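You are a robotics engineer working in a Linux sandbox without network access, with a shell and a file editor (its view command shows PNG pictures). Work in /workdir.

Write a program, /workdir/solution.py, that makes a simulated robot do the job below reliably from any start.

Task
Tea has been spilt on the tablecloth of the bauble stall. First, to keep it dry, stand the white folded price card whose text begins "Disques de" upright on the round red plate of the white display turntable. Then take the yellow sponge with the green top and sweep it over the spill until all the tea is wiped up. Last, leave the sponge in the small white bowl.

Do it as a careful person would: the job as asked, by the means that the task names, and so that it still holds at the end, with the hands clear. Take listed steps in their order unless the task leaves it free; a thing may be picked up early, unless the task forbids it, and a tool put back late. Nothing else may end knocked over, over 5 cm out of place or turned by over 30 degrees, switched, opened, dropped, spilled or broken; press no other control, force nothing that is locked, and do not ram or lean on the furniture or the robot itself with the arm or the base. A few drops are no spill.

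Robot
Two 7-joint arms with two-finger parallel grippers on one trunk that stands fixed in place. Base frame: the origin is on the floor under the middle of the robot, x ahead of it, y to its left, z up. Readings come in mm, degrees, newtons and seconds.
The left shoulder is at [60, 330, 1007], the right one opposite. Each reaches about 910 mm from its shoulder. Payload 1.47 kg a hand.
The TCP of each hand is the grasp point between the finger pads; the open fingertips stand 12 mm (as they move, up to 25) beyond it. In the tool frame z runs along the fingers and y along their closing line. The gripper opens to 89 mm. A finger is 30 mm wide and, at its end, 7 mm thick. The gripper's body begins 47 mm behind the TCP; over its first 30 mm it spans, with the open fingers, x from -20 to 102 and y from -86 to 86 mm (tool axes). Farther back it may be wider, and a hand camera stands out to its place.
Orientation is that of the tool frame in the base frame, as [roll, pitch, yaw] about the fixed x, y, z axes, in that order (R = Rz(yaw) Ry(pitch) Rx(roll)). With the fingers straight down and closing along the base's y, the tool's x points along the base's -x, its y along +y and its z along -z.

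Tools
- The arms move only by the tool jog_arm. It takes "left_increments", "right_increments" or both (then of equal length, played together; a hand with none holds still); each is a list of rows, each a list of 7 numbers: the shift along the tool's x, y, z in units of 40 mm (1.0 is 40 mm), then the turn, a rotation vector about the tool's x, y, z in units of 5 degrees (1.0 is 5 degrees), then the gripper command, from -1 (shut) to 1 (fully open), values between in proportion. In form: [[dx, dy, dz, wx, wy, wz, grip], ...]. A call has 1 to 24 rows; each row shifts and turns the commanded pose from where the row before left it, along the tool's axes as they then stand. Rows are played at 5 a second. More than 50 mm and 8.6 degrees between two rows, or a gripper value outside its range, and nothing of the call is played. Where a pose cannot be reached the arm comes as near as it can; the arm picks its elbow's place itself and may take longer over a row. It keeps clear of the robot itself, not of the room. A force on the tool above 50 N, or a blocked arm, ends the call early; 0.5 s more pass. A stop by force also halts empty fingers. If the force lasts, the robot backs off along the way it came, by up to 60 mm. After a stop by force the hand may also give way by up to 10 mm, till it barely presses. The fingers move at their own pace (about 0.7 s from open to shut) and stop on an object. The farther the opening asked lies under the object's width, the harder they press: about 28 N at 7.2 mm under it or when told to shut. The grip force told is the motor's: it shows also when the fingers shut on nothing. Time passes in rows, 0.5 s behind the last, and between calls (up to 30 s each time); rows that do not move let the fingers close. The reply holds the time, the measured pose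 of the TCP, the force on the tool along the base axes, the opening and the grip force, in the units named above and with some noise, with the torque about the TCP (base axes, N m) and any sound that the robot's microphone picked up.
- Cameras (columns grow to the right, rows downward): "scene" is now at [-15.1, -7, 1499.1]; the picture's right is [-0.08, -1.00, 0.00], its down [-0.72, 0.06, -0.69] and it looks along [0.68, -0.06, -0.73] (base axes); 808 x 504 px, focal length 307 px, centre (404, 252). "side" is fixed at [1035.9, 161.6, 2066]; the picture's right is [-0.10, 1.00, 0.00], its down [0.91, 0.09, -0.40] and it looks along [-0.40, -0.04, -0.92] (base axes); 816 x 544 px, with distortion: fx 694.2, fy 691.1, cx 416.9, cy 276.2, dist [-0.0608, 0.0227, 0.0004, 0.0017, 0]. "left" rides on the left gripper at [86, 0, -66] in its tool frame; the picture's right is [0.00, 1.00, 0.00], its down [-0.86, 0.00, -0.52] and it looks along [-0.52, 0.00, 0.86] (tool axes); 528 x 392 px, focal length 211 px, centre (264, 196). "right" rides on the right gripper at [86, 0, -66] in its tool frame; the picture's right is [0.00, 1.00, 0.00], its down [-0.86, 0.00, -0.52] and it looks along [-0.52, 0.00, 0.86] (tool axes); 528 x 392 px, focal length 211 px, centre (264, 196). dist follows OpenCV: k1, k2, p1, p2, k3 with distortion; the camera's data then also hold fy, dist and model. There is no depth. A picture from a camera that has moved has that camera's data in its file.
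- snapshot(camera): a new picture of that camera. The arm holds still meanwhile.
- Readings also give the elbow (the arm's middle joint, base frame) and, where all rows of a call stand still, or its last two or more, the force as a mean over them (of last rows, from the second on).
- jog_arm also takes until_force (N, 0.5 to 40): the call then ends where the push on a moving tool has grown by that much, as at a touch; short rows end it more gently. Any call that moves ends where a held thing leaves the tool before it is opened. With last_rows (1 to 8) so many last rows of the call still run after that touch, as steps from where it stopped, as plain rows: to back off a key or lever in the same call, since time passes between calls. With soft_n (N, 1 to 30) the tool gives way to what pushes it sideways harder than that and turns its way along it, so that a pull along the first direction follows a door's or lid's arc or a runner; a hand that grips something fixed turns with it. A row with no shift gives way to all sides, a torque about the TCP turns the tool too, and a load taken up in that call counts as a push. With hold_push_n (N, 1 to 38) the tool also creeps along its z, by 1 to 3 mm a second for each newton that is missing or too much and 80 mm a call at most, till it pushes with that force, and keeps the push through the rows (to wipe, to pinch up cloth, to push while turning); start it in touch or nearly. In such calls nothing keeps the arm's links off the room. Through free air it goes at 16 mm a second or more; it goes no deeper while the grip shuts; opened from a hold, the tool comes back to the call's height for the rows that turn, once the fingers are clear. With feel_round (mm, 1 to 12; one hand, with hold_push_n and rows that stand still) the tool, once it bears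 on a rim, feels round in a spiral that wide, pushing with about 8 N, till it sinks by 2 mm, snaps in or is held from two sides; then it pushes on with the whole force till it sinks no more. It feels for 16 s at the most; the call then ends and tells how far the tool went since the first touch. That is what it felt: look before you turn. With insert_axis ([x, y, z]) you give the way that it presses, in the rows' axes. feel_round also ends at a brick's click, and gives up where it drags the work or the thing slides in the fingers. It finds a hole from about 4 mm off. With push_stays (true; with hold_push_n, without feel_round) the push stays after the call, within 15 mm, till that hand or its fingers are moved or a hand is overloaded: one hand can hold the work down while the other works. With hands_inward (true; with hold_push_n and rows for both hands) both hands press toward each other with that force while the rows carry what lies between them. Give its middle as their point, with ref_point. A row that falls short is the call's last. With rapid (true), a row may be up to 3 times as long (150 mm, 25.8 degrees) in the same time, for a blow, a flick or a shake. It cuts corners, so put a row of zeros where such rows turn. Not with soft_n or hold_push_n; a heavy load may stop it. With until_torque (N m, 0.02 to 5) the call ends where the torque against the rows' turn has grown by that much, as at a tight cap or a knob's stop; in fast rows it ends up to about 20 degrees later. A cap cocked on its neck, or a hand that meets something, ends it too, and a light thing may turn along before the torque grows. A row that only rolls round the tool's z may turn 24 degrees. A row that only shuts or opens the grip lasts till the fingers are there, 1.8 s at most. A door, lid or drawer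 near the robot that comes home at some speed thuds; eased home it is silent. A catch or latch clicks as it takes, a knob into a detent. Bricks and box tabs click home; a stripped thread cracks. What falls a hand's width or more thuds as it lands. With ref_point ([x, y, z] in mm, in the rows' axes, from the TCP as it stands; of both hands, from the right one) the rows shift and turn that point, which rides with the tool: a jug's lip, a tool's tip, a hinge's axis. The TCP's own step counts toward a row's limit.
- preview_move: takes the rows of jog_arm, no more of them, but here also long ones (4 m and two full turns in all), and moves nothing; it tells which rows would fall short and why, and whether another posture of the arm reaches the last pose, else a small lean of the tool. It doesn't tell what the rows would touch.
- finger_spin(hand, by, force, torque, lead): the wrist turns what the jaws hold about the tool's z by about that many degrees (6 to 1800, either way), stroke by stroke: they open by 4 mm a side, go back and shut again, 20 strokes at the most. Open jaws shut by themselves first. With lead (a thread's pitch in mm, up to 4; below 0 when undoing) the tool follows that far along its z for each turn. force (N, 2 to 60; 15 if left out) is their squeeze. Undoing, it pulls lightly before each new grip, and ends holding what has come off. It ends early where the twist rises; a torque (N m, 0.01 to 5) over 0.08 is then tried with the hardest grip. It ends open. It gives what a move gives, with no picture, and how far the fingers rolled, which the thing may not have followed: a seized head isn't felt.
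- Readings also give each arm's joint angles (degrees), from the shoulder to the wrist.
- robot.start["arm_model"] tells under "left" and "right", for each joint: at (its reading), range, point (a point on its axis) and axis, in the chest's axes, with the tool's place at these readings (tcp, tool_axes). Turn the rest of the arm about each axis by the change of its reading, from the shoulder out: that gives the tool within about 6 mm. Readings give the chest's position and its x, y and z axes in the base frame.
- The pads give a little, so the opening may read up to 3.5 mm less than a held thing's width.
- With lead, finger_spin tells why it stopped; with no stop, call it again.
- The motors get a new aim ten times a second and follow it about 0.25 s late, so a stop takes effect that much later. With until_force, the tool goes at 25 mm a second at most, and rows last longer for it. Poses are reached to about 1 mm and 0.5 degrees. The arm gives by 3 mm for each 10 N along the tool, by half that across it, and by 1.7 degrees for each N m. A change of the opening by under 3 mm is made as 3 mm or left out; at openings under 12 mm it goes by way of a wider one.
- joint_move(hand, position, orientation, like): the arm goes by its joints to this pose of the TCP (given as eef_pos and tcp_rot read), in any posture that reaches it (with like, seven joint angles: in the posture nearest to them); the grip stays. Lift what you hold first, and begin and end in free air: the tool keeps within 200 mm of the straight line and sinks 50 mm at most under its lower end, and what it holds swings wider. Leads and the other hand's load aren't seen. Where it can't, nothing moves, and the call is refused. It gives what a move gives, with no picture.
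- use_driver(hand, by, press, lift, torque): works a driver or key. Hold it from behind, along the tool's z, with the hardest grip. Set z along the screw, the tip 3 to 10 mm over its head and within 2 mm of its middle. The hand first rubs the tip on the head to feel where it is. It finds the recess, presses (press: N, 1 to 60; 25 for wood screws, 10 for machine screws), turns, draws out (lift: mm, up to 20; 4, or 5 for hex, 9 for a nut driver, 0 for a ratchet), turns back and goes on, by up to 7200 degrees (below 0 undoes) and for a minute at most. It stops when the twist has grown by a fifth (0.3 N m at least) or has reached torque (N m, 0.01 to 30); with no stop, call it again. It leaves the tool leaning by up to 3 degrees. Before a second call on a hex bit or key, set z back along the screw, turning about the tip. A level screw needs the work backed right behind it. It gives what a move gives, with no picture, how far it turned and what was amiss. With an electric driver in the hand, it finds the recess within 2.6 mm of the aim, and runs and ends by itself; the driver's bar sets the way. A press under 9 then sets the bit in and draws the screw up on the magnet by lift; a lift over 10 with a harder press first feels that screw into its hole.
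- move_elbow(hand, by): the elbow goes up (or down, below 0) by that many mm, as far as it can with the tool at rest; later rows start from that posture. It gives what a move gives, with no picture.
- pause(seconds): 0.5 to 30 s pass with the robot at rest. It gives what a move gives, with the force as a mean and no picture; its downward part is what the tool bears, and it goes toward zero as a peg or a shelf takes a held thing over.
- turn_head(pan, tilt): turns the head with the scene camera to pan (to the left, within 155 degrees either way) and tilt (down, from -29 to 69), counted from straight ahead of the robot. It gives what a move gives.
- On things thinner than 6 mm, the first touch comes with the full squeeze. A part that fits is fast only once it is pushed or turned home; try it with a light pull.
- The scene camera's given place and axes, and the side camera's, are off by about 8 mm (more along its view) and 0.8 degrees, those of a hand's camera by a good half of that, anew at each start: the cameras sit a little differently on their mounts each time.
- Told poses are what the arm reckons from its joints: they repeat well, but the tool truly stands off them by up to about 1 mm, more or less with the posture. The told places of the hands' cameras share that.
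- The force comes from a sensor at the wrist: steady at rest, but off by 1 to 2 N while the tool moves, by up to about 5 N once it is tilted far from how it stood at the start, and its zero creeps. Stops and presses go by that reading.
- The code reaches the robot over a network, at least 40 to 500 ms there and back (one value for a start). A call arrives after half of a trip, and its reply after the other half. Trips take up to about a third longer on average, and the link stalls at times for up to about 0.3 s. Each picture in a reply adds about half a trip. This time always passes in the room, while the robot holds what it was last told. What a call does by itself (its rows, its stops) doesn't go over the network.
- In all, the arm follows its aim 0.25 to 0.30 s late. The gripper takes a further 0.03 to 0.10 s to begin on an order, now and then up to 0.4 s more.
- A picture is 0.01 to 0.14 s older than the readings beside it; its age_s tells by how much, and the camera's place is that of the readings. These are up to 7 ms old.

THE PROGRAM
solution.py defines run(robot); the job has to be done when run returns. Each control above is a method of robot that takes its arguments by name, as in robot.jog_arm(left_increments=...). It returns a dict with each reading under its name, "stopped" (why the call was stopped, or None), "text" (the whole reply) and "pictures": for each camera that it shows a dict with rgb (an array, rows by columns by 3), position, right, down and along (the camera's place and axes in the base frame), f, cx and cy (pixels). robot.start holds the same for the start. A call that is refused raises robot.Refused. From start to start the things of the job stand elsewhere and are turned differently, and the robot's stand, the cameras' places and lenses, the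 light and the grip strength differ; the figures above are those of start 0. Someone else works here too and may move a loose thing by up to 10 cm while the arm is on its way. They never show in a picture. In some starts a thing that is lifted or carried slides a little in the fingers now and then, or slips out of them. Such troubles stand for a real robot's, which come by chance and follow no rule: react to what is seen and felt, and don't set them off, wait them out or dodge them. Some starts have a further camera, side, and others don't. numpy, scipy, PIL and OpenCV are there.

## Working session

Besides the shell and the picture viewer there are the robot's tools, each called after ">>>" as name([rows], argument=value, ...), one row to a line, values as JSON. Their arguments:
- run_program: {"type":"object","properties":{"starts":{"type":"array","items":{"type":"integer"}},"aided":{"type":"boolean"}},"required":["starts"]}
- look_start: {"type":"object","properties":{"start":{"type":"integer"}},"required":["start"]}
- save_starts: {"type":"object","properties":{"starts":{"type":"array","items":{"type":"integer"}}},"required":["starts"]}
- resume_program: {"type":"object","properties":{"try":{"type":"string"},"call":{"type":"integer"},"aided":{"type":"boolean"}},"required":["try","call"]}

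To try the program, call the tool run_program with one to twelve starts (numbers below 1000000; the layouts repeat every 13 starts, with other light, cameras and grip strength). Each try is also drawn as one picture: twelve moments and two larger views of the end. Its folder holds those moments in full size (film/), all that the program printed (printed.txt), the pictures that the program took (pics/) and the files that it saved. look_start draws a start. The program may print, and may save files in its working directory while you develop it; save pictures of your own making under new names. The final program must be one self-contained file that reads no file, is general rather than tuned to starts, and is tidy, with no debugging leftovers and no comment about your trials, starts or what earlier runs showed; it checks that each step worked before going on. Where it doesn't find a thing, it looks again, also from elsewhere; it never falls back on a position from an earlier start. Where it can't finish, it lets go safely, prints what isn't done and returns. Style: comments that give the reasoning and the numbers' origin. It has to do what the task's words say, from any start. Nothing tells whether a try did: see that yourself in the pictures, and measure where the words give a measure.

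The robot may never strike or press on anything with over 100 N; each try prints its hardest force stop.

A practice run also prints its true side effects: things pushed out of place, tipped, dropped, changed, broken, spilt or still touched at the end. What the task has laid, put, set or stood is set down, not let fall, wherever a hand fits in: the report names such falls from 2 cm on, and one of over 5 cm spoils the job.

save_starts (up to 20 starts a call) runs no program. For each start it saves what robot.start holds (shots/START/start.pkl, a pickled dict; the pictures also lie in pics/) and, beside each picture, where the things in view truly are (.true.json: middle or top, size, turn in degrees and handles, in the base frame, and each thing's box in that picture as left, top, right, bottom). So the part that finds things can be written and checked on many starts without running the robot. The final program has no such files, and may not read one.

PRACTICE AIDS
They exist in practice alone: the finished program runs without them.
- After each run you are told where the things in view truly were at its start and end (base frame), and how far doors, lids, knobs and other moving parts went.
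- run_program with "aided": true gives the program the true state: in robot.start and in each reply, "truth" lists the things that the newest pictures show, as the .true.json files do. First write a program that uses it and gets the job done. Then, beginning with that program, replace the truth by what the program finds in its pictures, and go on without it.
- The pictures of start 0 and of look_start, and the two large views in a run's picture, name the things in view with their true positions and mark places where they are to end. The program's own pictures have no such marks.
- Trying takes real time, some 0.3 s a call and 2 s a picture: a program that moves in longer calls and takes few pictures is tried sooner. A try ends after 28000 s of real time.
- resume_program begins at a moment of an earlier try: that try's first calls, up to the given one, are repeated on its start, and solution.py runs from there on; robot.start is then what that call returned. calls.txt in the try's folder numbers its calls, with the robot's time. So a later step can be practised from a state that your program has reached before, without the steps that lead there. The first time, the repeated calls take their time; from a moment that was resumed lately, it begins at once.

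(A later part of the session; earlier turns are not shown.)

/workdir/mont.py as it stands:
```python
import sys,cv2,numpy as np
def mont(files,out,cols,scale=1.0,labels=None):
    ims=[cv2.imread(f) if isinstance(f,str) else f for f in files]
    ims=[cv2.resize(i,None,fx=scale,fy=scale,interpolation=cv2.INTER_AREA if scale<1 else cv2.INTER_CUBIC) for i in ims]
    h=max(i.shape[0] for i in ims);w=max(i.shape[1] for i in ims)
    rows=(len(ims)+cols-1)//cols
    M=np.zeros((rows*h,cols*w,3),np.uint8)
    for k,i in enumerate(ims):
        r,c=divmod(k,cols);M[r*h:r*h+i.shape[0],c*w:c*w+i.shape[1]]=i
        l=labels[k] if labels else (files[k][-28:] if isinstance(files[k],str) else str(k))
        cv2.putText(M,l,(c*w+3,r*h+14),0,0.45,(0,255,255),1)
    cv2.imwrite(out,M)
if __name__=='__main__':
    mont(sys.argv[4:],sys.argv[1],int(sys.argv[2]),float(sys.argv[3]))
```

>>> run_program(starts=[400,401,402,403,404,405,406,407,408,409,410,411])

```text
start 400: the program ran to its end; ended at 344 s after 149 calls; force stops 0; side effects: none; picture: runs/058_start400/film.png
truly, at the start (base frame, mm): christmas disc price card middle [565.0, -303.0, 787.0], turned -56.0 degrees; turntable top [576.0, 336.0, 796.0], turned -29.0 degrees; sponge middle [578.0, -7.0, 766.0]; weighing bowl middle [523.0, 154.0, 774.0], turned 77.0 degrees; turntable switch middle [531.0, 268.0, 767.0], slid to 0.0 (shut 0.0, open 14.0); turntable plate middle [576.0, 336.0, 792.0], turned to 0.0 degrees (shut 0.0, open 360.0); display turntable middle [576.0, 336.0, 768.0], turned -29.0 degrees; bauble middle [741.0, -97.0, 814.0], turned -27.0 degrees; bauble cap middle [757.0, -65.0, 823.0], turned -27.0 degrees; acrylic disc middle [644.0, -337.0, 751.0], turned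 -52.0 degrees; acrylic disc middle [567.0, -403.0, 751.0], turned -60.0 degrees; bauble cap middle [764.0, 51.0, 795.0], turned -25.0 degrees; bauble middle [770.0, -203.0, 787.0], turned -32.0 degrees; bauble middle [749.0, 20.0, 786.0], turned -25.0 degrees; bauble middle [753.0, -273.0, 790.0], turned -33.0 degrees; bauble cap middle [773.0, -243.0, 797.0], turned -33.0 degrees
truly, at the end (base frame, mm): christmas disc price card middle [576.0, 336.0, 833.0], turned -59.0 degrees; turntable top [576.0, 336.0, 796.0], turned -29.0 degrees; sponge middle [531.0, 164.0, 800.0]; weighing bowl middle [523.0, 154.0, 774.0], turned 77.0 degrees; wooden peg middle [463.0, -463.0, 746.0], turned -90.0 degrees; eighteen euro price card middle [535.0, -598.0, 753.0], turned -86.0 degrees; bauble cap middle [643.0, -630.0, 830.0], turned -56.0 degrees; bauble middle [629.0, -622.0, 797.0], turned -56.0 degrees; acrylic disc middle [600.0, -506.0, 751.0], turned -70.0 degrees; acrylic disc middle [567.0, -403.0, 751.0], turned -60.0 degrees; turntable plate middle [576.0, 336.0, 792.0], turned to -0.1 degrees (shut 0.0, open 360.0); speckled card stand middle [639.0, -610.0, 761.0], turned -89.0 degrees; display turntable middle [576.0, 336.0, 768.0], turned -29.0 degrees; bauble cap middle [642.0, -745.0, 831.0], turned -64.0 degrees; bauble middle [630.0, -739.0, 797.0], turned -64.0 degrees; turntable switch middle [531.0, 268.0, 767.0], slid to 0.0 (shut 0.0, open 14.0)
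truly, parts that move: turntable switch slides from 0 (shut) to 14 (open) mm: 0 at the start, 0 to 0 on the way, 0 at the end; turntable plate turns from 0 (shut) to 360 (open) degrees: 0 at the start, -0.1 to 0 on the way, -0.1 at the end
Done.

start 401: the program ran to its end; ended at 279 s after 149 calls; force stops 0; side effects: none; picture: runs/058_start401/film.png
truly, at the start (base frame, mm): christmas disc price card middle [558.0, -246.0, 787.0], turned 161.0 degrees; turntable top [619.0, 379.0, 796.0], turned 158.0 degrees; sponge middle [531.0, -2.0, 766.0]; weighing bowl middle [640.0, 167.0, 774.0], turned 57.0 degrees; bauble middle [741.0, -96.0, 814.0], turned -27.0 degrees; bauble cap middle [757.0, -65.0, 823.0], turned -27.0 degrees; acrylic disc middle [644.0, -337.0, 751.0], turned -52.0 degrees; turntable plate middle [619.0, 379.0, 792.0], turned to 0.0 degrees (shut 0.0, open 360.0); acrylic disc middle [567.0, -403.0, 751.0], turned -60.0 degrees; bauble middle [770.0, -203.0, 787.0], turned -32.0 degrees; bauble middle [749.0, 20.0, 786.0], turned -25.0 degrees; bauble middle [753.0, -273.0, 790.0], turned -33.0 degrees; display turntable middle [619.0, 379.0, 768.0], turned 158.0 degrees; bauble cap middle [788.0, -173.0, 794.0], turned -32.0 degrees; bauble cap middle [773.0, -243.0, 797.0], turned -33.0 degrees; bauble cap middle [764.0, 51.0, 795.0], turned -25.0 degrees
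truly, at the end (base frame, mm): christmas disc price card middle [619.0, 378.0, 833.0], turned 140.0 degrees; turntable top [619.0, 379.0, 796.0], turned 157.0 degrees; sponge middle [650.0, 178.0, 802.0]; weighing bowl middle [639.0, 167.0, 774.0], turned 59.0 degrees; wooden peg middle [463.0, -463.0, 746.0], turned -90.0 degrees; eighteen euro price card middle [535.0, -598.0, 753.0], turned -86.0 degrees; bauble cap middle [643.0, -629.0, 830.0], turned -56.0 degrees; bauble middle [629.0, -622.0, 797.0], turned -56.0 degrees; acrylic disc middle [600.0, -506.0, 751.0], turned -70.0 degrees; acrylic disc middle [567.0, -403.0, 751.0], turned -60.0 degrees; turntable plate middle [619.0, 379.0, 792.0], turned to -0.3 degrees (shut 0.0, open 360.0); speckled card stand middle [639.0, -610.0, 761.0], turned -89.0 degrees; display turntable middle [619.0, 379.0, 768.0], turned 158.0 degrees; turntable switch middle [657.0, 452.0, 767.0], slid to 0.0 (shut 0.0, open 14.0); bauble middle [630.0, -738.0, 797.0], turned -64.0 degrees; acrylic disc middle [669.0, -441.0, 751.0], turned -62.0 degrees
truly, parts that move: turntable plate turns from 0 (shut) to 360 (open) degrees: 0 at the start, -0.3 to 0 on the way, -0.3 at the end; turntable switch slides from 0 (shut) to 14 (open) mm: 0 at the start, 0 to 0 on the way, 0 at the end; cash box key turns from 0 (shut) to 90 (open) degrees: 0 at the start, 0 to 0 on the way, 0 at the end
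Done.

start 402: the program ran to its end; ended at 306 s after 150 calls; force stops 0; side effects: none; picture: runs/058_start402/film.png
truly, at the start (base frame, mm): christmas disc price card middle [511.0, -295.0, 787.0], turned 92.0 degrees; turntable top [565.0, 547.0, 796.0], turned -152.0 degrees; sponge middle [500.0, 33.0, 766.0]; weighing bowl middle [485.0, 305.0, 774.0], turned 176.0 degrees; bauble middle [691.0, -97.0, 814.0], turned -27.0 degrees; bauble cap middle [707.0, -65.0, 823.0], turned -27.0 degrees; bauble middle [699.0, 20.0, 786.0], turned -25.0 degrees; bauble middle [720.0, -203.0, 787.0], turned -32.0 degrees; bauble cap middle [738.0, -173.0, 794.0], turned -32.0 degrees; acrylic disc middle [594.0, -337.0, 751.0], turned -52.0 degrees; bauble cap middle [723.0, -243.0, 797.0], turned -33.0 degrees; bauble middle [703.0, -273.0, 790.0], turned -33.0 degrees; bauble cap middle [714.0, 51.0, 795.0], turned -25.0 degrees; acrylic disc middle [517.0, -403.0, 751.0], turned -60.0 degrees; bauble middle [792.0, -95.0, 801.0], turned -32.0 degrees; bauble cap middle [726.0, -323.0, 795.0], turned -36.0 degrees
truly, at the end (base frame, mm): christmas disc price card middle [567.0, 543.0, 833.0], turned -100.0 degrees; turntable top [565.0, 547.0, 796.0], turned -152.0 degrees; sponge middle [490.0, 314.0, 799.0]; weighing bowl middle [484.0, 304.0, 774.0], turned 176.0 degrees; turntable plate middle [565.0, 547.0, 792.0], turned to -0.1 degrees (shut 0.0, open 360.0); bauble cap middle [593.0, -630.0, 830.0], turned -56.0 degrees; wooden peg middle [413.0, -463.0, 746.0], turned -90.0 degrees; eighteen euro price card middle [485.0, -598.0, 753.0], turned -86.0 degrees; bauble middle [579.0, -622.0, 797.0], turned -56.0 degrees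; display turntable middle [565.0, 547.0, 768.0], turned -152.0 degrees; turntable switch middle [533.0, 622.0, 767.0], slid to 0.0 (shut 0.0, open 14.0); acrylic disc middle [550.0, -506.0, 751.0], turned -70.0 degrees; acrylic disc middle [517.0, -403.0, 751.0], turned -60.0 degrees; speckled card stand middle [589.0, -610.0, 761.0], turned -89.0 degrees; bauble cap middle [699.0, -581.0, 831.0], turned -60.0 degrees; acrylic disc middle [619.0, -441.0, 751.0], turned -62.0 degrees
truly, parts that move: turntable plate turns from 0 (shut) to 360 (open) degrees: 0 at the start, -0.1 to 0 on the way, -0.1 at the end; cash box key turns from 0 (shut) to 90 (open) degrees: 0 at the start, 0 to 0 on the way, 0 at the end; cash box lid turns from 0 (shut) to 105 (open) degrees: -0 at the start, -0 to -0 on the way, -0 at the end; turntable switch slides from 0 (shut) to 14 (open) mm: 0 at the start, 0 to 0 on the way, 0 at the end
Done.

start 403: the program ran to its end; ended at 388 s after 195 calls; force stops 0; side effects: none; picture: runs/058_start403/film.png
truly, at the start (base frame, mm): christmas disc price card middle [600.0, -243.0, 787.0], turned -159.0 degrees; turntable top [621.0, 458.0, 796.0], turned -103.0 degrees; sponge middle [730.0, 152.0, 766.0]; weighing bowl middle [565.0, 11.0, 774.0], turned -149.0 degrees; turntable switch middle [543.0, 484.0, 767.0], slid to 0.0 (shut 0.0, open 14.0); turntable plate middle [621.0, 458.0, 792.0], turned to 0.0 degrees (shut 0.0, open 360.0); bauble middle [741.0, -96.0, 814.0], turned -27.0 degrees; display turntable middle [621.0, 458.0, 768.0], turned -103.0 degrees; bauble cap middle [757.0, -65.0, 823.0], turned -27.0 degrees
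truly, at the end (base frame, mm): christmas disc price card middle [621.0, 457.0, 833.0], turned 100.0 degrees; turntable top [621.0, 458.0, 796.0], turned -103.0 degrees; sponge middle [576.0, 5.0, 799.0]; weighing bowl middle [565.0, 11.0, 774.0], turned -149.0 degrees; wooden peg middle [463.0, -463.0, 746.0], turned -90.0 degrees; turntable switch middle [543.0, 484.0, 767.0], slid to 0.0 (shut 0.0, open 14.0); eighteen euro price card middle [535.0, -598.0, 753.0], turned -86.0 degrees; bauble cap middle [643.0, -629.0, 830.0], turned -56.0 degrees; turntable plate middle [621.0, 458.0, 792.0], turned to 0.4 degrees (shut 0.0, open 360.0); bauble middle [629.0, -622.0, 797.0], turned -56.0 degrees; acrylic disc middle [600.0, -506.0, 751.0], turned -70.0 degrees; display turntable middle [621.0, 458.0, 768.0], turned -103.0 degrees; acrylic disc middle [567.0, -403.0, 751.0], turned -60.0 degrees; speckled card stand middle [639.0, -610.0, 761.0], turned -89.0 degrees; bauble middle [630.0, -738.0, 797.0], turned -64.0 degrees; acrylic disc middle [669.0, -441.0, 751.0], turned -62.0 degrees
truly, parts that move: turntable switch slides from 0 (shut) to 14 (open) mm: 0 at the start, 0 to 0 on the way, 0 at the end; turntable plate turns from 0 (shut) to 360 (open) degrees: 0 at the start, 0 to 0.4 on the way, 0.4 at the end; cash box lid turns from 0 (shut) to 105 (open) degrees: -0 at the start, -0 to -0 on the way, -0 at the end; cash box key turns from 0 (shut) to 90 (open) degrees: 0 at the start, 0 to 0 on the way, 0 at the end
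Looking again: stopped in row 14 (left hand): the held thing left the tool
The card has come to stand in the tea, so its foot is wet.
Done.

start 404: the program ran to its end; ended at 319 s after 142 calls; force stops 0; side effects: none; picture: runs/058_start404/film.png
truly, at the start (base frame, mm): christmas disc price card middle [516.0, -231.0, 787.0], turned -59.0 degrees; turntable top [638.0, 385.0, 796.0], turned 72.0 degrees; sponge middle [710.0, 200.0, 766.0]; weighing bowl middle [560.0, 200.0, 774.0], turned -90.0 degrees; turntable plate middle [638.0, 385.0, 792.0], turned to 0.0 degrees (shut 0.0, open 360.0); display turntable middle [638.0, 385.0, 768.0], turned 72.0 degrees; turntable switch middle [714.0, 353.0, 767.0], slid to 0.0 (shut 0.0, open 14.0); bauble middle [741.0, -47.0, 814.0], turned -27.0 degrees; bauble cap middle [757.0, -15.0, 823.0], turned -27.0 degrees; acrylic disc middle [644.0, -287.0, 751.0], turned -52.0 degrees; bauble middle [770.0, -153.0, 787.0], turned -32.0 degrees; acrylic disc middle [567.0, -353.0, 751.0], turned -60.0 degrees; bauble middle [749.0, 70.0, 786.0], turned -25.0 degrees; bauble cap middle [788.0, -123.0, 794.0], turned -32.0 degrees; bauble middle [753.0, -223.0, 790.0], turned -33.0 degrees; bauble cap middle [773.0, -193.0, 797.0], turned -33.0 degrees
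truly, at the end (base frame, mm): christmas disc price card middle [636.0, 383.0, 833.0], turned -79.0 degrees; turntable top [638.0, 385.0, 796.0], turned 72.0 degrees; sponge middle [573.0, 198.0, 800.0]; weighing bowl middle [560.0, 200.0, 774.0], turned -90.0 degrees; eighteen euro price card middle [535.0, -548.0, 753.0], turned -86.0 degrees; wooden peg middle [463.0, -413.0, 746.0], turned -90.0 degrees; bauble middle [629.0, -572.0, 797.0], turned -56.0 degrees; acrylic disc middle [600.0, -456.0, 751.0], turned -70.0 degrees; speckled card stand middle [639.0, -560.0, 761.0], turned -89.0 degrees; bauble middle [630.0, -689.0, 797.0], turned -64.0 degrees; turntable plate middle [638.0, 385.0, 792.0], turned to 0.0 degrees (shut 0.0, open 360.0); acrylic disc middle [567.0, -353.0, 751.0], turned -60.0 degrees; display turntable middle [638.0, 385.0, 768.0], turned 72.0 degrees; dotted card stand middle [636.0, -682.0, 761.0], turned -95.0 degrees; wooden peg middle [470.0, -817.0, 769.0], turned -90.0 degrees; acrylic disc middle [669.0, -391.0, 751.0], turned -62.0 degrees
truly, parts that move: turntable plate turns from 0 (shut) to 360 (open) degrees: 0 at the start, 0 to 0 on the way, 0 at the end; turntable switch slides from 0 (shut) to 14 (open) mm: 0 at the start, 0 to 0 on the way, 0 at the end
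Done.

start 405: the program ran to its end; ended at 339 s after 179 calls; force stops 0; side effects: none; picture: runs/058_start405/film.png
truly, at the start (base frame, mm): christmas disc price card middle [461.0, -222.0, 787.0], turned -93.0 degrees; turntable top [514.0, 434.0, 796.0], turned -45.0 degrees; sponge middle [468.0, 103.0, 766.0]; weighing bowl middle [608.0, 152.0, 774.0], turned -112.0 degrees; bauble middle [691.0, -96.0, 814.0], turned -27.0 degrees; turntable switch middle [452.0, 381.0, 767.0], slid to 0.0 (shut 0.0, open 14.0); bauble cap middle [707.0, -65.0, 823.0], turned -27.0 degrees; turntable plate middle [514.0, 434.0, 792.0], turned to 0.0 degrees (shut 0.0, open 360.0); bauble middle [699.0, 20.0, 786.0], turned -25.0 degrees; display turntable middle [514.0, 434.0, 768.0], turned -45.0 degrees; bauble middle [720.0, -203.0, 787.0], turned -32.0 degrees; bauble cap middle [738.0, -173.0, 794.0], turned -32.0 degrees; bauble cap middle [714.0, 51.0, 795.0], turned -25.0 degrees; bauble cap middle [723.0, -243.0, 797.0], turned -33.0 degrees; bauble middle [703.0, -273.0, 790.0], turned -33.0 degrees; acrylic disc middle [594.0, -337.0, 751.0], turned -52.0 degrees
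truly, at the end (base frame, mm): christmas disc price card middle [516.0, 434.0, 833.0], turned -40.0 degrees; turntable top [514.0, 434.0, 796.0], turned -45.0 degrees; sponge middle [618.0, 160.0, 800.0]; weighing bowl middle [608.0, 152.0, 774.0], turned -112.0 degrees; turntable plate middle [514.0, 434.0, 792.0], turned to -0.4 degrees (shut 0.0, open 360.0); bauble cap middle [593.0, -629.0, 830.0], turned -56.0 degrees; wooden peg middle [413.0, -463.0, 746.0], turned -90.0 degrees; display turntable middle [514.0, 434.0, 768.0], turned -45.0 degrees; eighteen euro price card middle [485.0, -598.0, 753.0], turned -86.0 degrees; bauble middle [579.0, -622.0, 797.0], turned -56.0 degrees; turntable switch middle [452.0, 381.0, 767.0], slid to 0.0 (shut 0.0, open 14.0); acrylic disc middle [550.0, -506.0, 751.0], turned -70.0 degrees; acrylic disc middle [517.0, -403.0, 751.0], turned -60.0 degrees; speckled card stand middle [589.0, -610.0, 761.0], turned -89.0 degrees; bauble cap middle [592.0, -745.0, 831.0], turned -64.0 degrees; bauble cap middle [699.0, -581.0, 831.0], turned -60.0 degrees
truly, parts that move: turntable switch slides from 0 (shut) to 14 (open) mm: 0 at the start, 0 to 0 on the way, 0 at the end; turntable plate turns from 0 (shut) to 360 (open) degrees: 0 at the start, -0.4 to 0 on the way, -0.4 at the end; cash box key turns from 0 (shut) to 90 (open) degrees: 0 at the start, 0 to 0 on the way, 0 at the end
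The card has come to stand in the tea, so its foot is wet.
Looking again: stopped in row 6 (left hand): the held thing left the tool
The card has come to stand in the tea, so its foot is wet.
Done.

start 406: the program ran to its end; ended at 336 s after 166 calls; force stops 0; side effects: none; picture: runs/058_start406/film.png
truly, at the start (base frame, mm): christmas disc price card middle [524.0, -343.0, 787.0], turned -47.0 degrees; turntable top [588.0, 273.0, 796.0], turned 117.0 degrees; sponge middle [615.0, -33.0, 766.0]; weighing bowl middle [655.0, 100.0, 774.0], turned -96.0 degrees; turntable plate middle [588.0, 273.0, 792.0], turned to 0.0 degrees (shut 0.0, open 360.0); display turntable middle [588.0, 273.0, 768.0], turned 117.0 degrees; turntable switch middle [664.0, 304.0, 767.0], slid to 0.0 (shut 0.0, open 14.0); bauble cap middle [764.0, 1.0, 795.0], turned -25.0 degrees; bauble middle [749.0, -30.0, 786.0], turned -25.0 degrees; acrylic disc middle [567.0, -453.0, 751.0], turned -60.0 degrees; acrylic disc middle [644.0, -387.0, 751.0], turned -52.0 degrees; bauble middle [741.0, -147.0, 814.0], turned -27.0 degrees; wooden peg middle [463.0, -513.0, 746.0], turned -90.0 degrees
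truly, at the end (base frame, mm): christmas disc price card middle [588.0, 271.0, 833.0], turned -91.0 degrees; turntable top [588.0, 273.0, 796.0], turned 118.0 degrees; sponge middle [665.0, 109.0, 799.0]; weighing bowl middle [655.0, 100.0, 774.0], turned -96.0 degrees; wooden peg middle [463.0, -513.0, 746.0], turned -90.0 degrees; eighteen euro price card middle [535.0, -648.0, 753.0], turned -86.0 degrees; acrylic disc middle [567.0, -453.0, 751.0], turned -60.0 degrees; acrylic disc middle [600.0, -556.0, 751.0], turned -70.0 degrees; bauble cap middle [643.0, -680.0, 830.0], turned -56.0 degrees; bauble middle [629.0, -672.0, 797.0], turned -56.0 degrees; speckled card stand middle [639.0, -660.0, 761.0], turned -89.0 degrees; acrylic disc middle [669.0, -491.0, 751.0], turned -62.0 degrees; acrylic disc middle [644.0, -387.0, 751.0], turned -52.0 degrees; turntable plate middle [588.0, 273.0, 792.0], turned to 0.9 degrees (shut 0.0, open 360.0); bauble cap middle [642.0, -795.0, 831.0], turned -64.0 degrees; bauble cap middle [749.0, -631.0, 831.0], turned -60.0 degrees
truly, parts that move: turntable plate turns from 0 (shut) to 360 (open) degrees: 0 at the start, 0 to 0.9 on the way, 0.9 at the end; turntable switch slides from 0 (shut) to 14 (open) mm: 0 at the start, 0 to 0 on the way, 0 at the end
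Looking again: stopped in row 17 (left hand): the held thing left the tool
The card has come to stand in the tea, so its foot is wet.
Done.

start 407: the program ran to its end; ended at 287 s after 148 calls; force stops 0; side effects: none; picture: runs/058_start407/film.png
truly, at the start (base frame, mm): christmas disc price card middle [522.0, -217.0, 787.0], turned 3.0 degrees; turntable top [612.0, 540.0, 796.0], turned 4.0 degrees; sponge middle [585.0, 44.0, 766.0]; weighing bowl middle [614.0, 200.0, 774.0], turned 169.0 degrees; bauble middle [741.0, -47.0, 814.0], turned -27.0 degrees; bauble cap middle [757.0, -15.0, 823.0], turned -27.0 degrees; turntable switch middle [611.0, 458.0, 767.0], slid to 0.0 (shut 0.0, open 14.0)
truly, at the end (base frame, mm): christmas disc price card middle [610.0, 539.0, 833.0], turned -59.0 degrees; turntable top [612.0, 540.0, 796.0], turned 4.0 degrees; sponge middle [624.0, 208.0, 799.0]; weighing bowl middle [614.0, 200.0, 774.0], turned 169.0 degrees; eighteen euro price card middle [535.0, -548.0, 753.0], turned -86.0 degrees; wooden peg middle [463.0, -413.0, 746.0], turned -90.0 degrees; bauble cap middle [643.0, -580.0, 830.0], turned -56.0 degrees; turntable plate middle [612.0, 540.0, 792.0], turned to -0.1 degrees (shut 0.0, open 360.0); bauble middle [629.0, -572.0, 797.0], turned -56.0 degrees; display turntable middle [612.0, 540.0, 768.0], turned 4.0 degrees; turntable switch middle [611.0, 458.0, 767.0], slid to 0.0 (shut 0.0, open 14.0); acrylic disc middle [600.0, -456.0, 751.0], turned -70.0 degrees; speckled card stand middle [639.0, -560.0, 761.0], turned -89.0 degrees; bauble middle [630.0, -689.0, 797.0], turned -64.0 degrees; acrylic disc middle [567.0, -353.0, 751.0], turned -60.0 degrees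; dotted card stand middle [636.0, -682.0, 761.0], turned -95.0 degrees
truly, parts that move: turntable switch slides from 0 (shut) to 14 (open) mm: 0 at the start, 0 to 0 on the way, 0 at the end; turntable plate turns from 0 (shut) to 360 (open) degrees: 0 at the start, -0.2 to 0 on the way, -0.1 at the end; cash box key turns from 0 (shut) to 90 (open) degrees: 0 at the start, 0 to 0 on the way, 0 at the end; cash box lid turns from 0 (shut) to 105 (open) degrees: -0 at the start, -0 to -0 on the way, -0 at the end
Done.

start 408: the program ran to its end; ended at 351 s after 156 calls; force stops 0; side effects: none; picture: runs/058_start408/film.png
truly, at the start (base frame, mm): christmas disc price card middle [617.0, -298.0, 787.0], turned -56.0 degrees; turntable top [561.0, 309.0, 796.0], turned 44.0 degrees; sponge middle [594.0, -43.0, 766.0]; weighing bowl middle [580.0, 106.0, 774.0], turned -8.0 degrees; wooden peg middle [463.0, -513.0, 746.0], turned -90.0 degrees; eighteen euro price card middle [535.0, -648.0, 753.0], turned -86.0 degrees; bauble cap middle [643.0, -680.0, 830.0], turned -56.0 degrees; bauble middle [629.0, -672.0, 797.0], turned -56.0 degrees; acrylic disc middle [600.0, -556.0, 751.0], turned -70.0 degrees; acrylic disc middle [567.0, -453.0, 751.0], turned -60.0 degrees; speckled card stand middle [639.0, -660.0, 761.0], turned -89.0 degrees; bauble cap middle [642.0, -795.0, 831.0], turned -64.0 degrees; bauble middle [630.0, -789.0, 797.0], turned -64.0 degrees; turntable plate middle [561.0, 309.0, 792.0], turned to 0.0 degrees (shut 0.0, open 360.0); wooden peg middle [470.0, -917.0, 769.0], turned -90.0 degrees; display turntable middle [561.0, 309.0, 768.0], turned 44.0 degrees
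truly, at the end (base frame, mm): christmas disc price card middle [563.0, 309.0, 833.0], turned -40.0 degrees; turntable top [561.0, 309.0, 796.0], turned 44.0 degrees; sponge middle [590.0, 114.0, 799.0]; weighing bowl middle [580.0, 106.0, 774.0], turned -8.0 degrees; wooden peg middle [463.0, -513.0, 746.0], turned -90.0 degrees; eighteen euro price card middle [535.0, -648.0, 753.0], turned -86.0 degrees; acrylic disc middle [567.0, -453.0, 751.0], turned -60.0 degrees; acrylic disc middle [600.0, -556.0, 751.0], turned -70.0 degrees; bauble cap middle [643.0, -680.0, 830.0], turned -56.0 degrees; bauble middle [629.0, -672.0, 797.0], turned -56.0 degrees; turntable plate middle [561.0, 309.0, 792.0], turned to -0.0 degrees (shut 0.0, open 360.0); display turntable middle [561.0, 309.0, 768.0], turned 44.0 degrees; speckled card stand middle [639.0, -660.0, 761.0], turned -89.0 degrees; acrylic disc middle [669.0, -491.0, 751.0], turned -62.0 degrees; acrylic disc middle [644.0, -387.0, 751.0], turned -52.0 degrees; bauble cap middle [642.0, -795.0, 831.0], turned -64.0 degrees
truly, parts that move: turntable plate turns from 0 (shut) to 360 (open) degrees: 0 at the start, -0.1 to 0 on the way, -0 at the end; turntable switch slides from 0 (shut) to 14 (open) mm: 0 at the start, 0 to 0 on the way, 0 at the end
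Done.

start 409: the program ran to its end; ended at 401 s after 212 calls; force stops 0; side effects: none; picture: runs/058_start409/film.png
truly, at the start (base frame, mm): christmas disc price card middle [464.0, -216.0, 787.0], turned 70.0 degrees; turntable top [567.0, 522.0, 796.0], turned -43.0 degrees; sponge middle [506.0, 37.0, 766.0]; weighing bowl middle [516.0, 170.0, 774.0], turned -91.0 degrees; turntable switch middle [506.0, 467.0, 767.0], slid to 0.0 (shut 0.0, open 14.0); turntable plate middle [567.0, 522.0, 792.0], turned to 0.0 degrees (shut 0.0, open 360.0); display turntable middle [567.0, 522.0, 768.0], turned -43.0 degrees; bauble cap middle [714.0, 101.0, 795.0], turned -25.0 degrees; bauble middle [699.0, 70.0, 786.0], turned -25.0 degrees; bauble middle [691.0, -46.0, 814.0], turned -27.0 degrees; bauble cap middle [707.0, -15.0, 823.0], turned -27.0 degrees; acrylic disc middle [594.0, -287.0, 751.0], turned -52.0 degrees; acrylic disc middle [517.0, -353.0, 751.0], turned -60.0 degrees; bauble middle [720.0, -153.0, 787.0], turned -32.0 degrees; bauble middle [703.0, -223.0, 790.0], turned -33.0 degrees; bauble cap middle [723.0, -193.0, 797.0], turned -33.0 degrees
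truly, at the end (base frame, mm): christmas disc price card middle [570.0, 518.0, 833.0], turned 120.0 degrees; turntable top [567.0, 522.0, 796.0], turned -43.0 degrees; sponge middle [524.0, 180.0, 800.0]; weighing bowl middle [516.0, 170.0, 774.0], turned -91.0 degrees; bauble cap middle [593.0, -579.0, 830.0], turned -56.0 degrees; turntable plate middle [567.0, 522.0, 792.0], turned to -0.2 degrees (shut 0.0, open 360.0); turntable switch middle [506.0, 467.0, 767.0], slid to 0.0 (shut 0.0, open 14.0); eighteen euro price card middle [485.0, -548.0, 753.0], turned -86.0 degrees; bauble middle [579.0, -572.0, 797.0], turned -56.0 degrees; display turntable middle [567.0, 522.0, 768.0], turned -43.0 degrees; wooden peg middle [413.0, -413.0, 746.0], turned -90.0 degrees; bauble cap middle [592.0, -695.0, 831.0], turned -64.0 degrees; acrylic disc middle [550.0, -456.0, 751.0], turned -70.0 degrees; speckled card stand middle [589.0, -560.0, 761.0], turned -89.0 degrees; bauble middle [580.0, -688.0, 797.0], turned -64.0 degrees; acrylic disc middle [517.0, -353.0, 751.0], turned -60.0 degrees
truly, parts that move: turntable switch slides from 0 (shut) to 14 (open) mm: 0 at the start, 0 to 0 on the way, 0 at the end; turntable plate turns from 0 (shut) to 360 (open) degrees: 0 at the start, -0.2 to 0 on the way, -0.2 at the end; cash box key turns from 0 (shut) to 90 (open) degrees: 0 at the start, 0 to 0 on the way, 0 at the end
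Looking again: stopped in row 3 (left hand): the held thing left the tool
Looking again: stopped in row 22 (left hand): the held thing left the tool
Looking again: stopped in row 3 (left hand): the held thing left the tool
Looking again: stopped in row 9 (left hand): the held thing left the tool
Done.

start 410: the program ran to its end; ended at 331 s after 161 calls; force stops 0; side effects: none; picture: runs/058_start410/film.png
truly, at the start (base frame, mm): christmas disc price card middle [554.0, -313.0, 787.0], turned 74.0 degrees; turntable top [632.0, 407.0, 796.0], turned -145.0 degrees; sponge middle [621.0, -41.0, 766.0]; weighing bowl middle [555.0, 166.0, 774.0], turned -93.0 degrees; bauble middle [741.0, -147.0, 814.0], turned -27.0 degrees; bauble cap middle [757.0, -115.0, 823.0], turned -27.0 degrees; acrylic disc middle [644.0, -387.0, 751.0], turned -52.0 degrees; bauble middle [770.0, -253.0, 787.0], turned -32.0 degrees; acrylic disc middle [567.0, -453.0, 751.0], turned -60.0 degrees; bauble middle [753.0, -323.0, 790.0], turned -33.0 degrees; bauble cap middle [773.0, -293.0, 797.0], turned -33.0 degrees; turntable plate middle [632.0, 407.0, 792.0], turned to 0.0 degrees (shut 0.0, open 360.0); bauble cap middle [788.0, -223.0, 794.0], turned -32.0 degrees; bauble middle [749.0, -30.0, 786.0], turned -25.0 degrees; display turntable middle [632.0, 407.0, 768.0], turned -145.0 degrees; bauble cap middle [764.0, 1.0, 795.0], turned -25.0 degrees
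truly, at the end (base frame, mm): christmas disc price card middle [631.0, 406.0, 833.0], turned -80.0 degrees; turntable top [632.0, 407.0, 796.0], turned -145.0 degrees; sponge middle [564.0, 176.0, 800.0]; weighing bowl middle [555.0, 166.0, 774.0], turned -93.0 degrees; wooden peg middle [463.0, -513.0, 746.0], turned -90.0 degrees; turntable switch middle [591.0, 478.0, 767.0], slid to 0.0 (shut 0.0, open 14.0); eighteen euro price card middle [535.0, -648.0, 753.0], turned -86.0 degrees; acrylic disc middle [567.0, -453.0, 751.0], turned -60.0 degrees; acrylic disc middle [600.0, -556.0, 751.0], turned -70.0 degrees; bauble cap middle [643.0, -680.0, 830.0], turned -56.0 degrees; turntable plate middle [632.0, 407.0, 792.0], turned to 0.1 degrees (shut 0.0, open 360.0); bauble middle [629.0, -672.0, 797.0], turned -56.0 degrees; display turntable middle [632.0, 407.0, 768.0], turned -145.0 degrees; speckled card stand middle [639.0, -660.0, 761.0], turned -89.0 degrees; acrylic disc middle [669.0, -491.0, 751.0], turned -62.0 degrees; acrylic disc middle [644.0, -387.0, 751.0], turned -52.0 degrees
truly, parts that move: turntable plate turns from 0 (shut) to 360 (open) degrees: 0 at the start, 0 to 0.1 on the way, 0.1 at the end; turntable switch slides from 0 (shut) to 14 (open) mm: 0 at the start, 0 to 0 on the way, 0 at the end; cash box key turns from 0 (shut) to 90 (open) degrees: 0 at the start, 0 to 0 on the way, 0 at the end; cash box lid turns from 0 (shut) to 105 (open) degrees: -0 at the start, -0 to -0 on the way, -0 at the end
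Done.

start 411: the program ran to its end; ended at 309 s after 146 calls; force stops 0; side effects: none; picture: runs/058_start411/film.png
truly, at the start (base frame, mm): christmas disc price card middle [558.0, -283.0, 787.0], turned 97.0 degrees; turntable top [633.0, 445.0, 796.0], turned -21.0 degrees; sponge middle [704.0, 25.0, 766.0]; weighing bowl middle [610.0, 150.0, 774.0], turned -90.0 degrees; acrylic disc middle [617.0, -403.0, 751.0], turned -60.0 degrees; acrylic disc middle [694.0, -337.0, 751.0], turned -52.0 degrees; turntable switch middle [598.0, 371.0, 767.0], slid to 0.0 (shut 0.0, open 14.0); bauble middle [791.0, -97.0, 814.0], turned -27.0 degrees; wooden peg middle [513.0, -463.0, 746.0], turned -90.0 degrees; bauble cap middle [807.0, -65.0, 823.0], turned -27.0 degrees; bauble middle [803.0, -273.0, 790.0], turned -33.0 degrees; bauble middle [820.0, -203.0, 787.0], turned -32.0 degrees; bauble cap middle [823.0, -243.0, 797.0], turned -33.0 degrees; turntable plate middle [633.0, 445.0, 792.0], turned to 0.0 degrees (shut 0.0, open 360.0); bauble cap middle [838.0, -173.0, 794.0], turned -32.0 degrees; display turntable middle [633.0, 445.0, 768.0], turned -21.0 degrees
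truly, at the end (base frame, mm): christmas disc price card middle [633.0, 447.0, 833.0], turned 119.0 degrees; turntable top [633.0, 445.0, 796.0], turned -21.0 degrees; sponge middle [620.0, 158.0, 800.0]; weighing bowl middle [610.0, 150.0, 774.0], turned -90.0 degrees; wooden peg middle [513.0, -463.0, 746.0], turned -90.0 degrees; eighteen euro price card middle [585.0, -598.0, 753.0], turned -86.0 degrees; turntable plate middle [633.0, 445.0, 792.0], turned to -0.1 degrees (shut 0.0, open 360.0); display turntable middle [633.0, 445.0, 768.0], turned -21.0 degrees; turntable switch middle [598.0, 371.0, 767.0], slid to 0.0 (shut 0.0, open 14.0); bauble cap middle [693.0, -630.0, 830.0], turned -56.0 degrees; bauble middle [679.0, -622.0, 797.0], turned -56.0 degrees; acrylic disc middle [650.0, -506.0, 751.0], turned -70.0 degrees; acrylic disc middle [617.0, -403.0, 751.0], turned -60.0 degrees; speckled card stand middle [689.0, -610.0, 761.0], turned -89.0 degrees; bauble middle [680.0, -739.0, 797.0], turned -64.0 degrees; acrylic disc middle [719.0, -441.0, 751.0], turned -62.0 degrees
truly, parts that move: turntable switch slides from 0 (shut) to 14 (open) mm: 0 at the start, 0 to 0 on the way, 0 at the end; turntable plate turns from 0 (shut) to 360 (open) degrees: 0 at the start, -0.1 to 0 on the way, -0.1 at the end; cash box key turns from 0 (shut) to 90 (open) degrees: 0 at the start, 0 to 0 on the way, 0 at the end
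Done.
```

```bash
cd /workdir; export OMP_NUM_THREADS=1 OPENBLAS_NUM_THREADS=1; cat teafin.py; timeout 560 python3 teafin.py 058; ls runs/058_start405/pics/*.png | xargs -n1 basename | paste -sd' '
```

```text
"""teafin.py runs... : before/after top-down pictures of the spill, from a try's pics/ alone"""
import sys,glob,json,cv2,numpy as np,core as S
from mont import mont
def load(p):
    j=json.load(open(p[:-4]+'.json')); j['rgb']=cv2.imread(p)[...,::-1].copy(); return j
ims=[];lab=[]
for d in [d for a in sys.argv[1:] for d in sorted(glob.glob(f'runs/{a}*'))]:
    if 'done' not in open(d+'/printed.txt').read().lower(): print(d,'not done'); continue
    ps=[p for p in sorted(glob.glob(d+'/pics/*.png')) if p.endswith(('left.png','right.png')) and not p.split('/')[-1].startswith('000')]
    def V(p,full):
        j=load(p); return S.View(j,np.zeros(6),47 if full else 89,full),j
    first=[V(p,False) for p in ps[10:14]]
    teas=[S.tea_in(v) for v,_ in first]; k=int(np.argmax([len(t) for t in teas])); c=teas[k].mean(0)
    P=S.lattice(c[:2]-110,c[:2]+110,1)[::-1,::-1]
    top=lambda v,j: np.uint8(v.at(j['rgb'].astype(np.float32),P))[...,::-1].copy()
    last=[V(p,True) for p in ps[-9:]]
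    near=S.lattice(c[:2]-70,c[:2]+70,5)
    sc=[v.at(v.clear,near).mean()+v.at(v.cloth,teas[k]).mean()*0.5-np.linalg.norm(v.eye-c)/2000+0.03*i for i,(v,_) in enumerate(last)]
    ims+=[top(*first[k]),top(*last[int(np.argmax(sc))])]; lab+=[d[9:]+' before','after']
mont(ims,'view/m1.png',6,1.1,lab)
000_left.png 000_right.png 000_scene.png 000_side.png 009_right.png 011_right.png 014_right.png 016_right.png 019_right.png 025_left.png 028_left.png 030_left.png 033_left.png 035_left.png 038_left.png 040_left.png 047_right.png 049_right.png 056_left.png 059_left.png 063_left.png 070_right.png 072_right.png 079_left.png 096_right.png 098_right.png 105_left.png 113_left.png 119_left.png 121_left.png 127_right.png 154_right.png 187_right.png 190_right.png 204_left.png 206_left.png 208_left.png 210_left.png
```

View /workdir/view/m1.png

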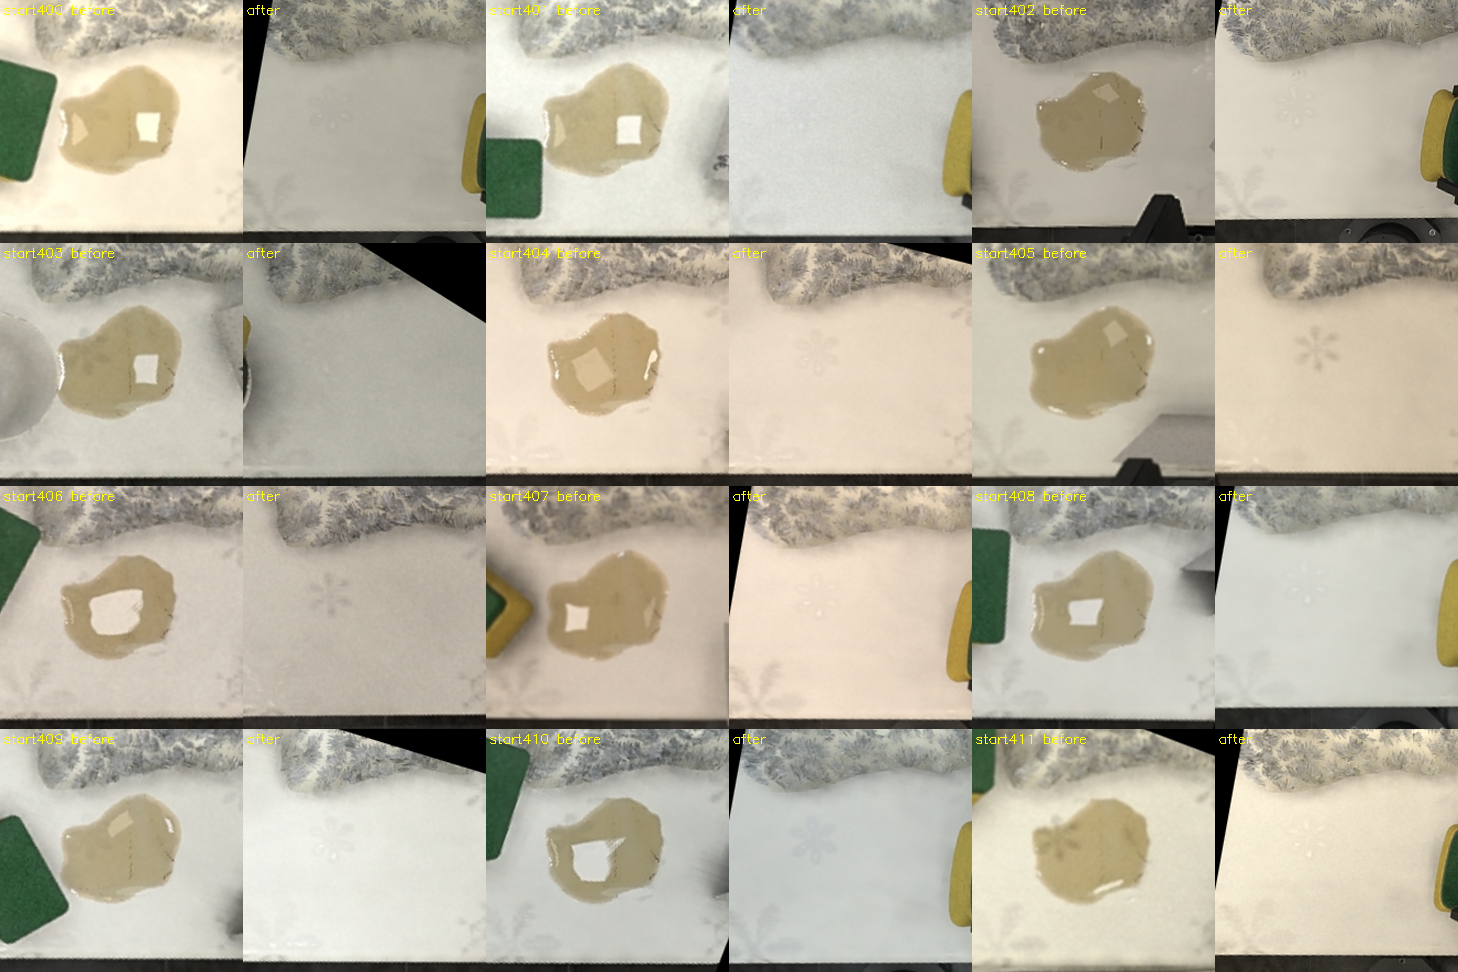

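View /workdir/runs/058_start405/film.png

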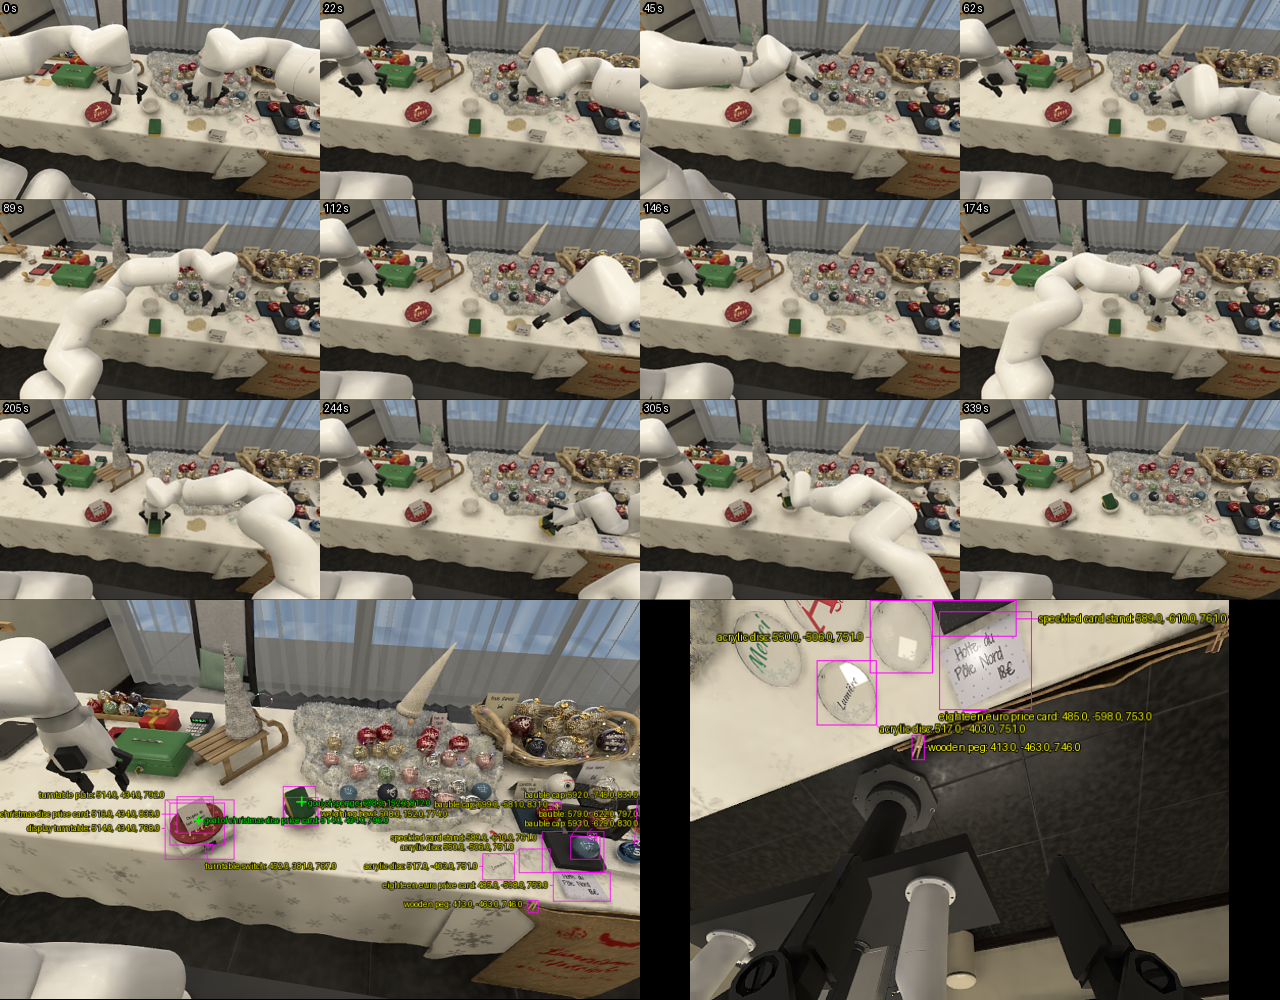

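```bash
cd /workdir; sed -n 38,66p runs/058_start405/calls.txt | paste -sd' '; python3 - <<'EOF'
import cv2
from mont import mont
n=['049_right','056_left','059_left','063_left','070_right','079_left']
mont([cv2.imread(f'runs/058_start405/pics/{k}.png') for k in n],'view/m2.png',3,0.85,n)
EOF
```

```text
38 65.4 s jog_arm 39 65.4 s snapshot 40 74.9 s jog_arm 41 76.7 s jog_arm 42 77.5 s joint_move 43 82.1 s jog_arm 44 82.2 s snapshot 45 83.7 s jog_arm 46 85.9 s jog_arm 47 86.0 s snapshot 48 88.9 s jog_arm 49 91.3 s jog_arm 50 91.3 s snapshot 51 93.4 s jog_arm 52 98.6 s jog_arm 53 103.0 s joint_move 54 105.9 s jog_arm 55 106.0 s snapshot 56 109.2 s jog_arm 57 109.3 s snapshot 58 112.0 s jog_arm 59 115.2 s jog_arm 60 117.0 s joint_move 61 122.2 s jog_arm 62 122.2 s snapshot 63 124.5 s jog_arm 64 126.8 s jog_arm 65 130.4 s jog_arm 66 131.7 s jog_arm
```

View /workdir/view/m2.png

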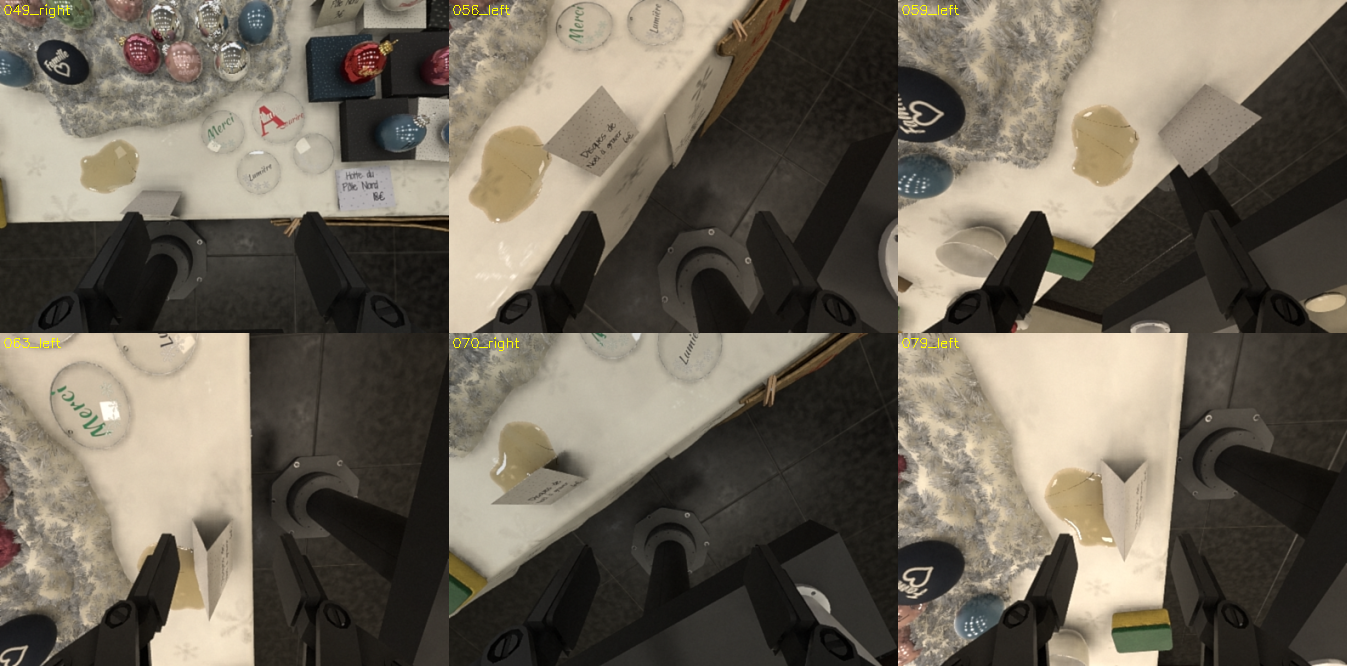

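```bash
cd /workdir; cmp solution.py runs/058_start411/solution.py && echo "same as tested"; grep -n -E "open\(|pickle|truth|_log|imwrite|start[0-9]|trial" solution.py; grep -n -E "^(import|from) " solution.py; python3 - <<'EOF'
import cv2,glob
from mont import mont
ims=[];lab=[]
for s,rng in (('403',(17,27)),('406',(17,23)),('409',(17,31))):
    ps=[p for p in sorted(glob.glob(f'runs/058_start{s}/pics/*.png')) if not p.split('/')[-1].startswith('000')][rng[0]:rng[1]]
    for p in ps: ims.append(cv2.imread(p)); lab.append(s+' '+p.split('/')[-1][:-4])
mont(ims,'view/m2.png',6,0.48,lab)
EOF
```

```text
same as tested
10:from collections import namedtuple
11:from contextlib import suppress
12:from itertools import product
13:from weakref import WeakSet
15:import cv2
16:import numpy as np
17:from scipy import ndimage, sparse
18:from scipy.optimize import least_squares
19:from scipy.sparse.csgraph import dijkstra
20:from scipy.spatial.transform import Rotation
21:from scipy.stats import siegelslopes
```

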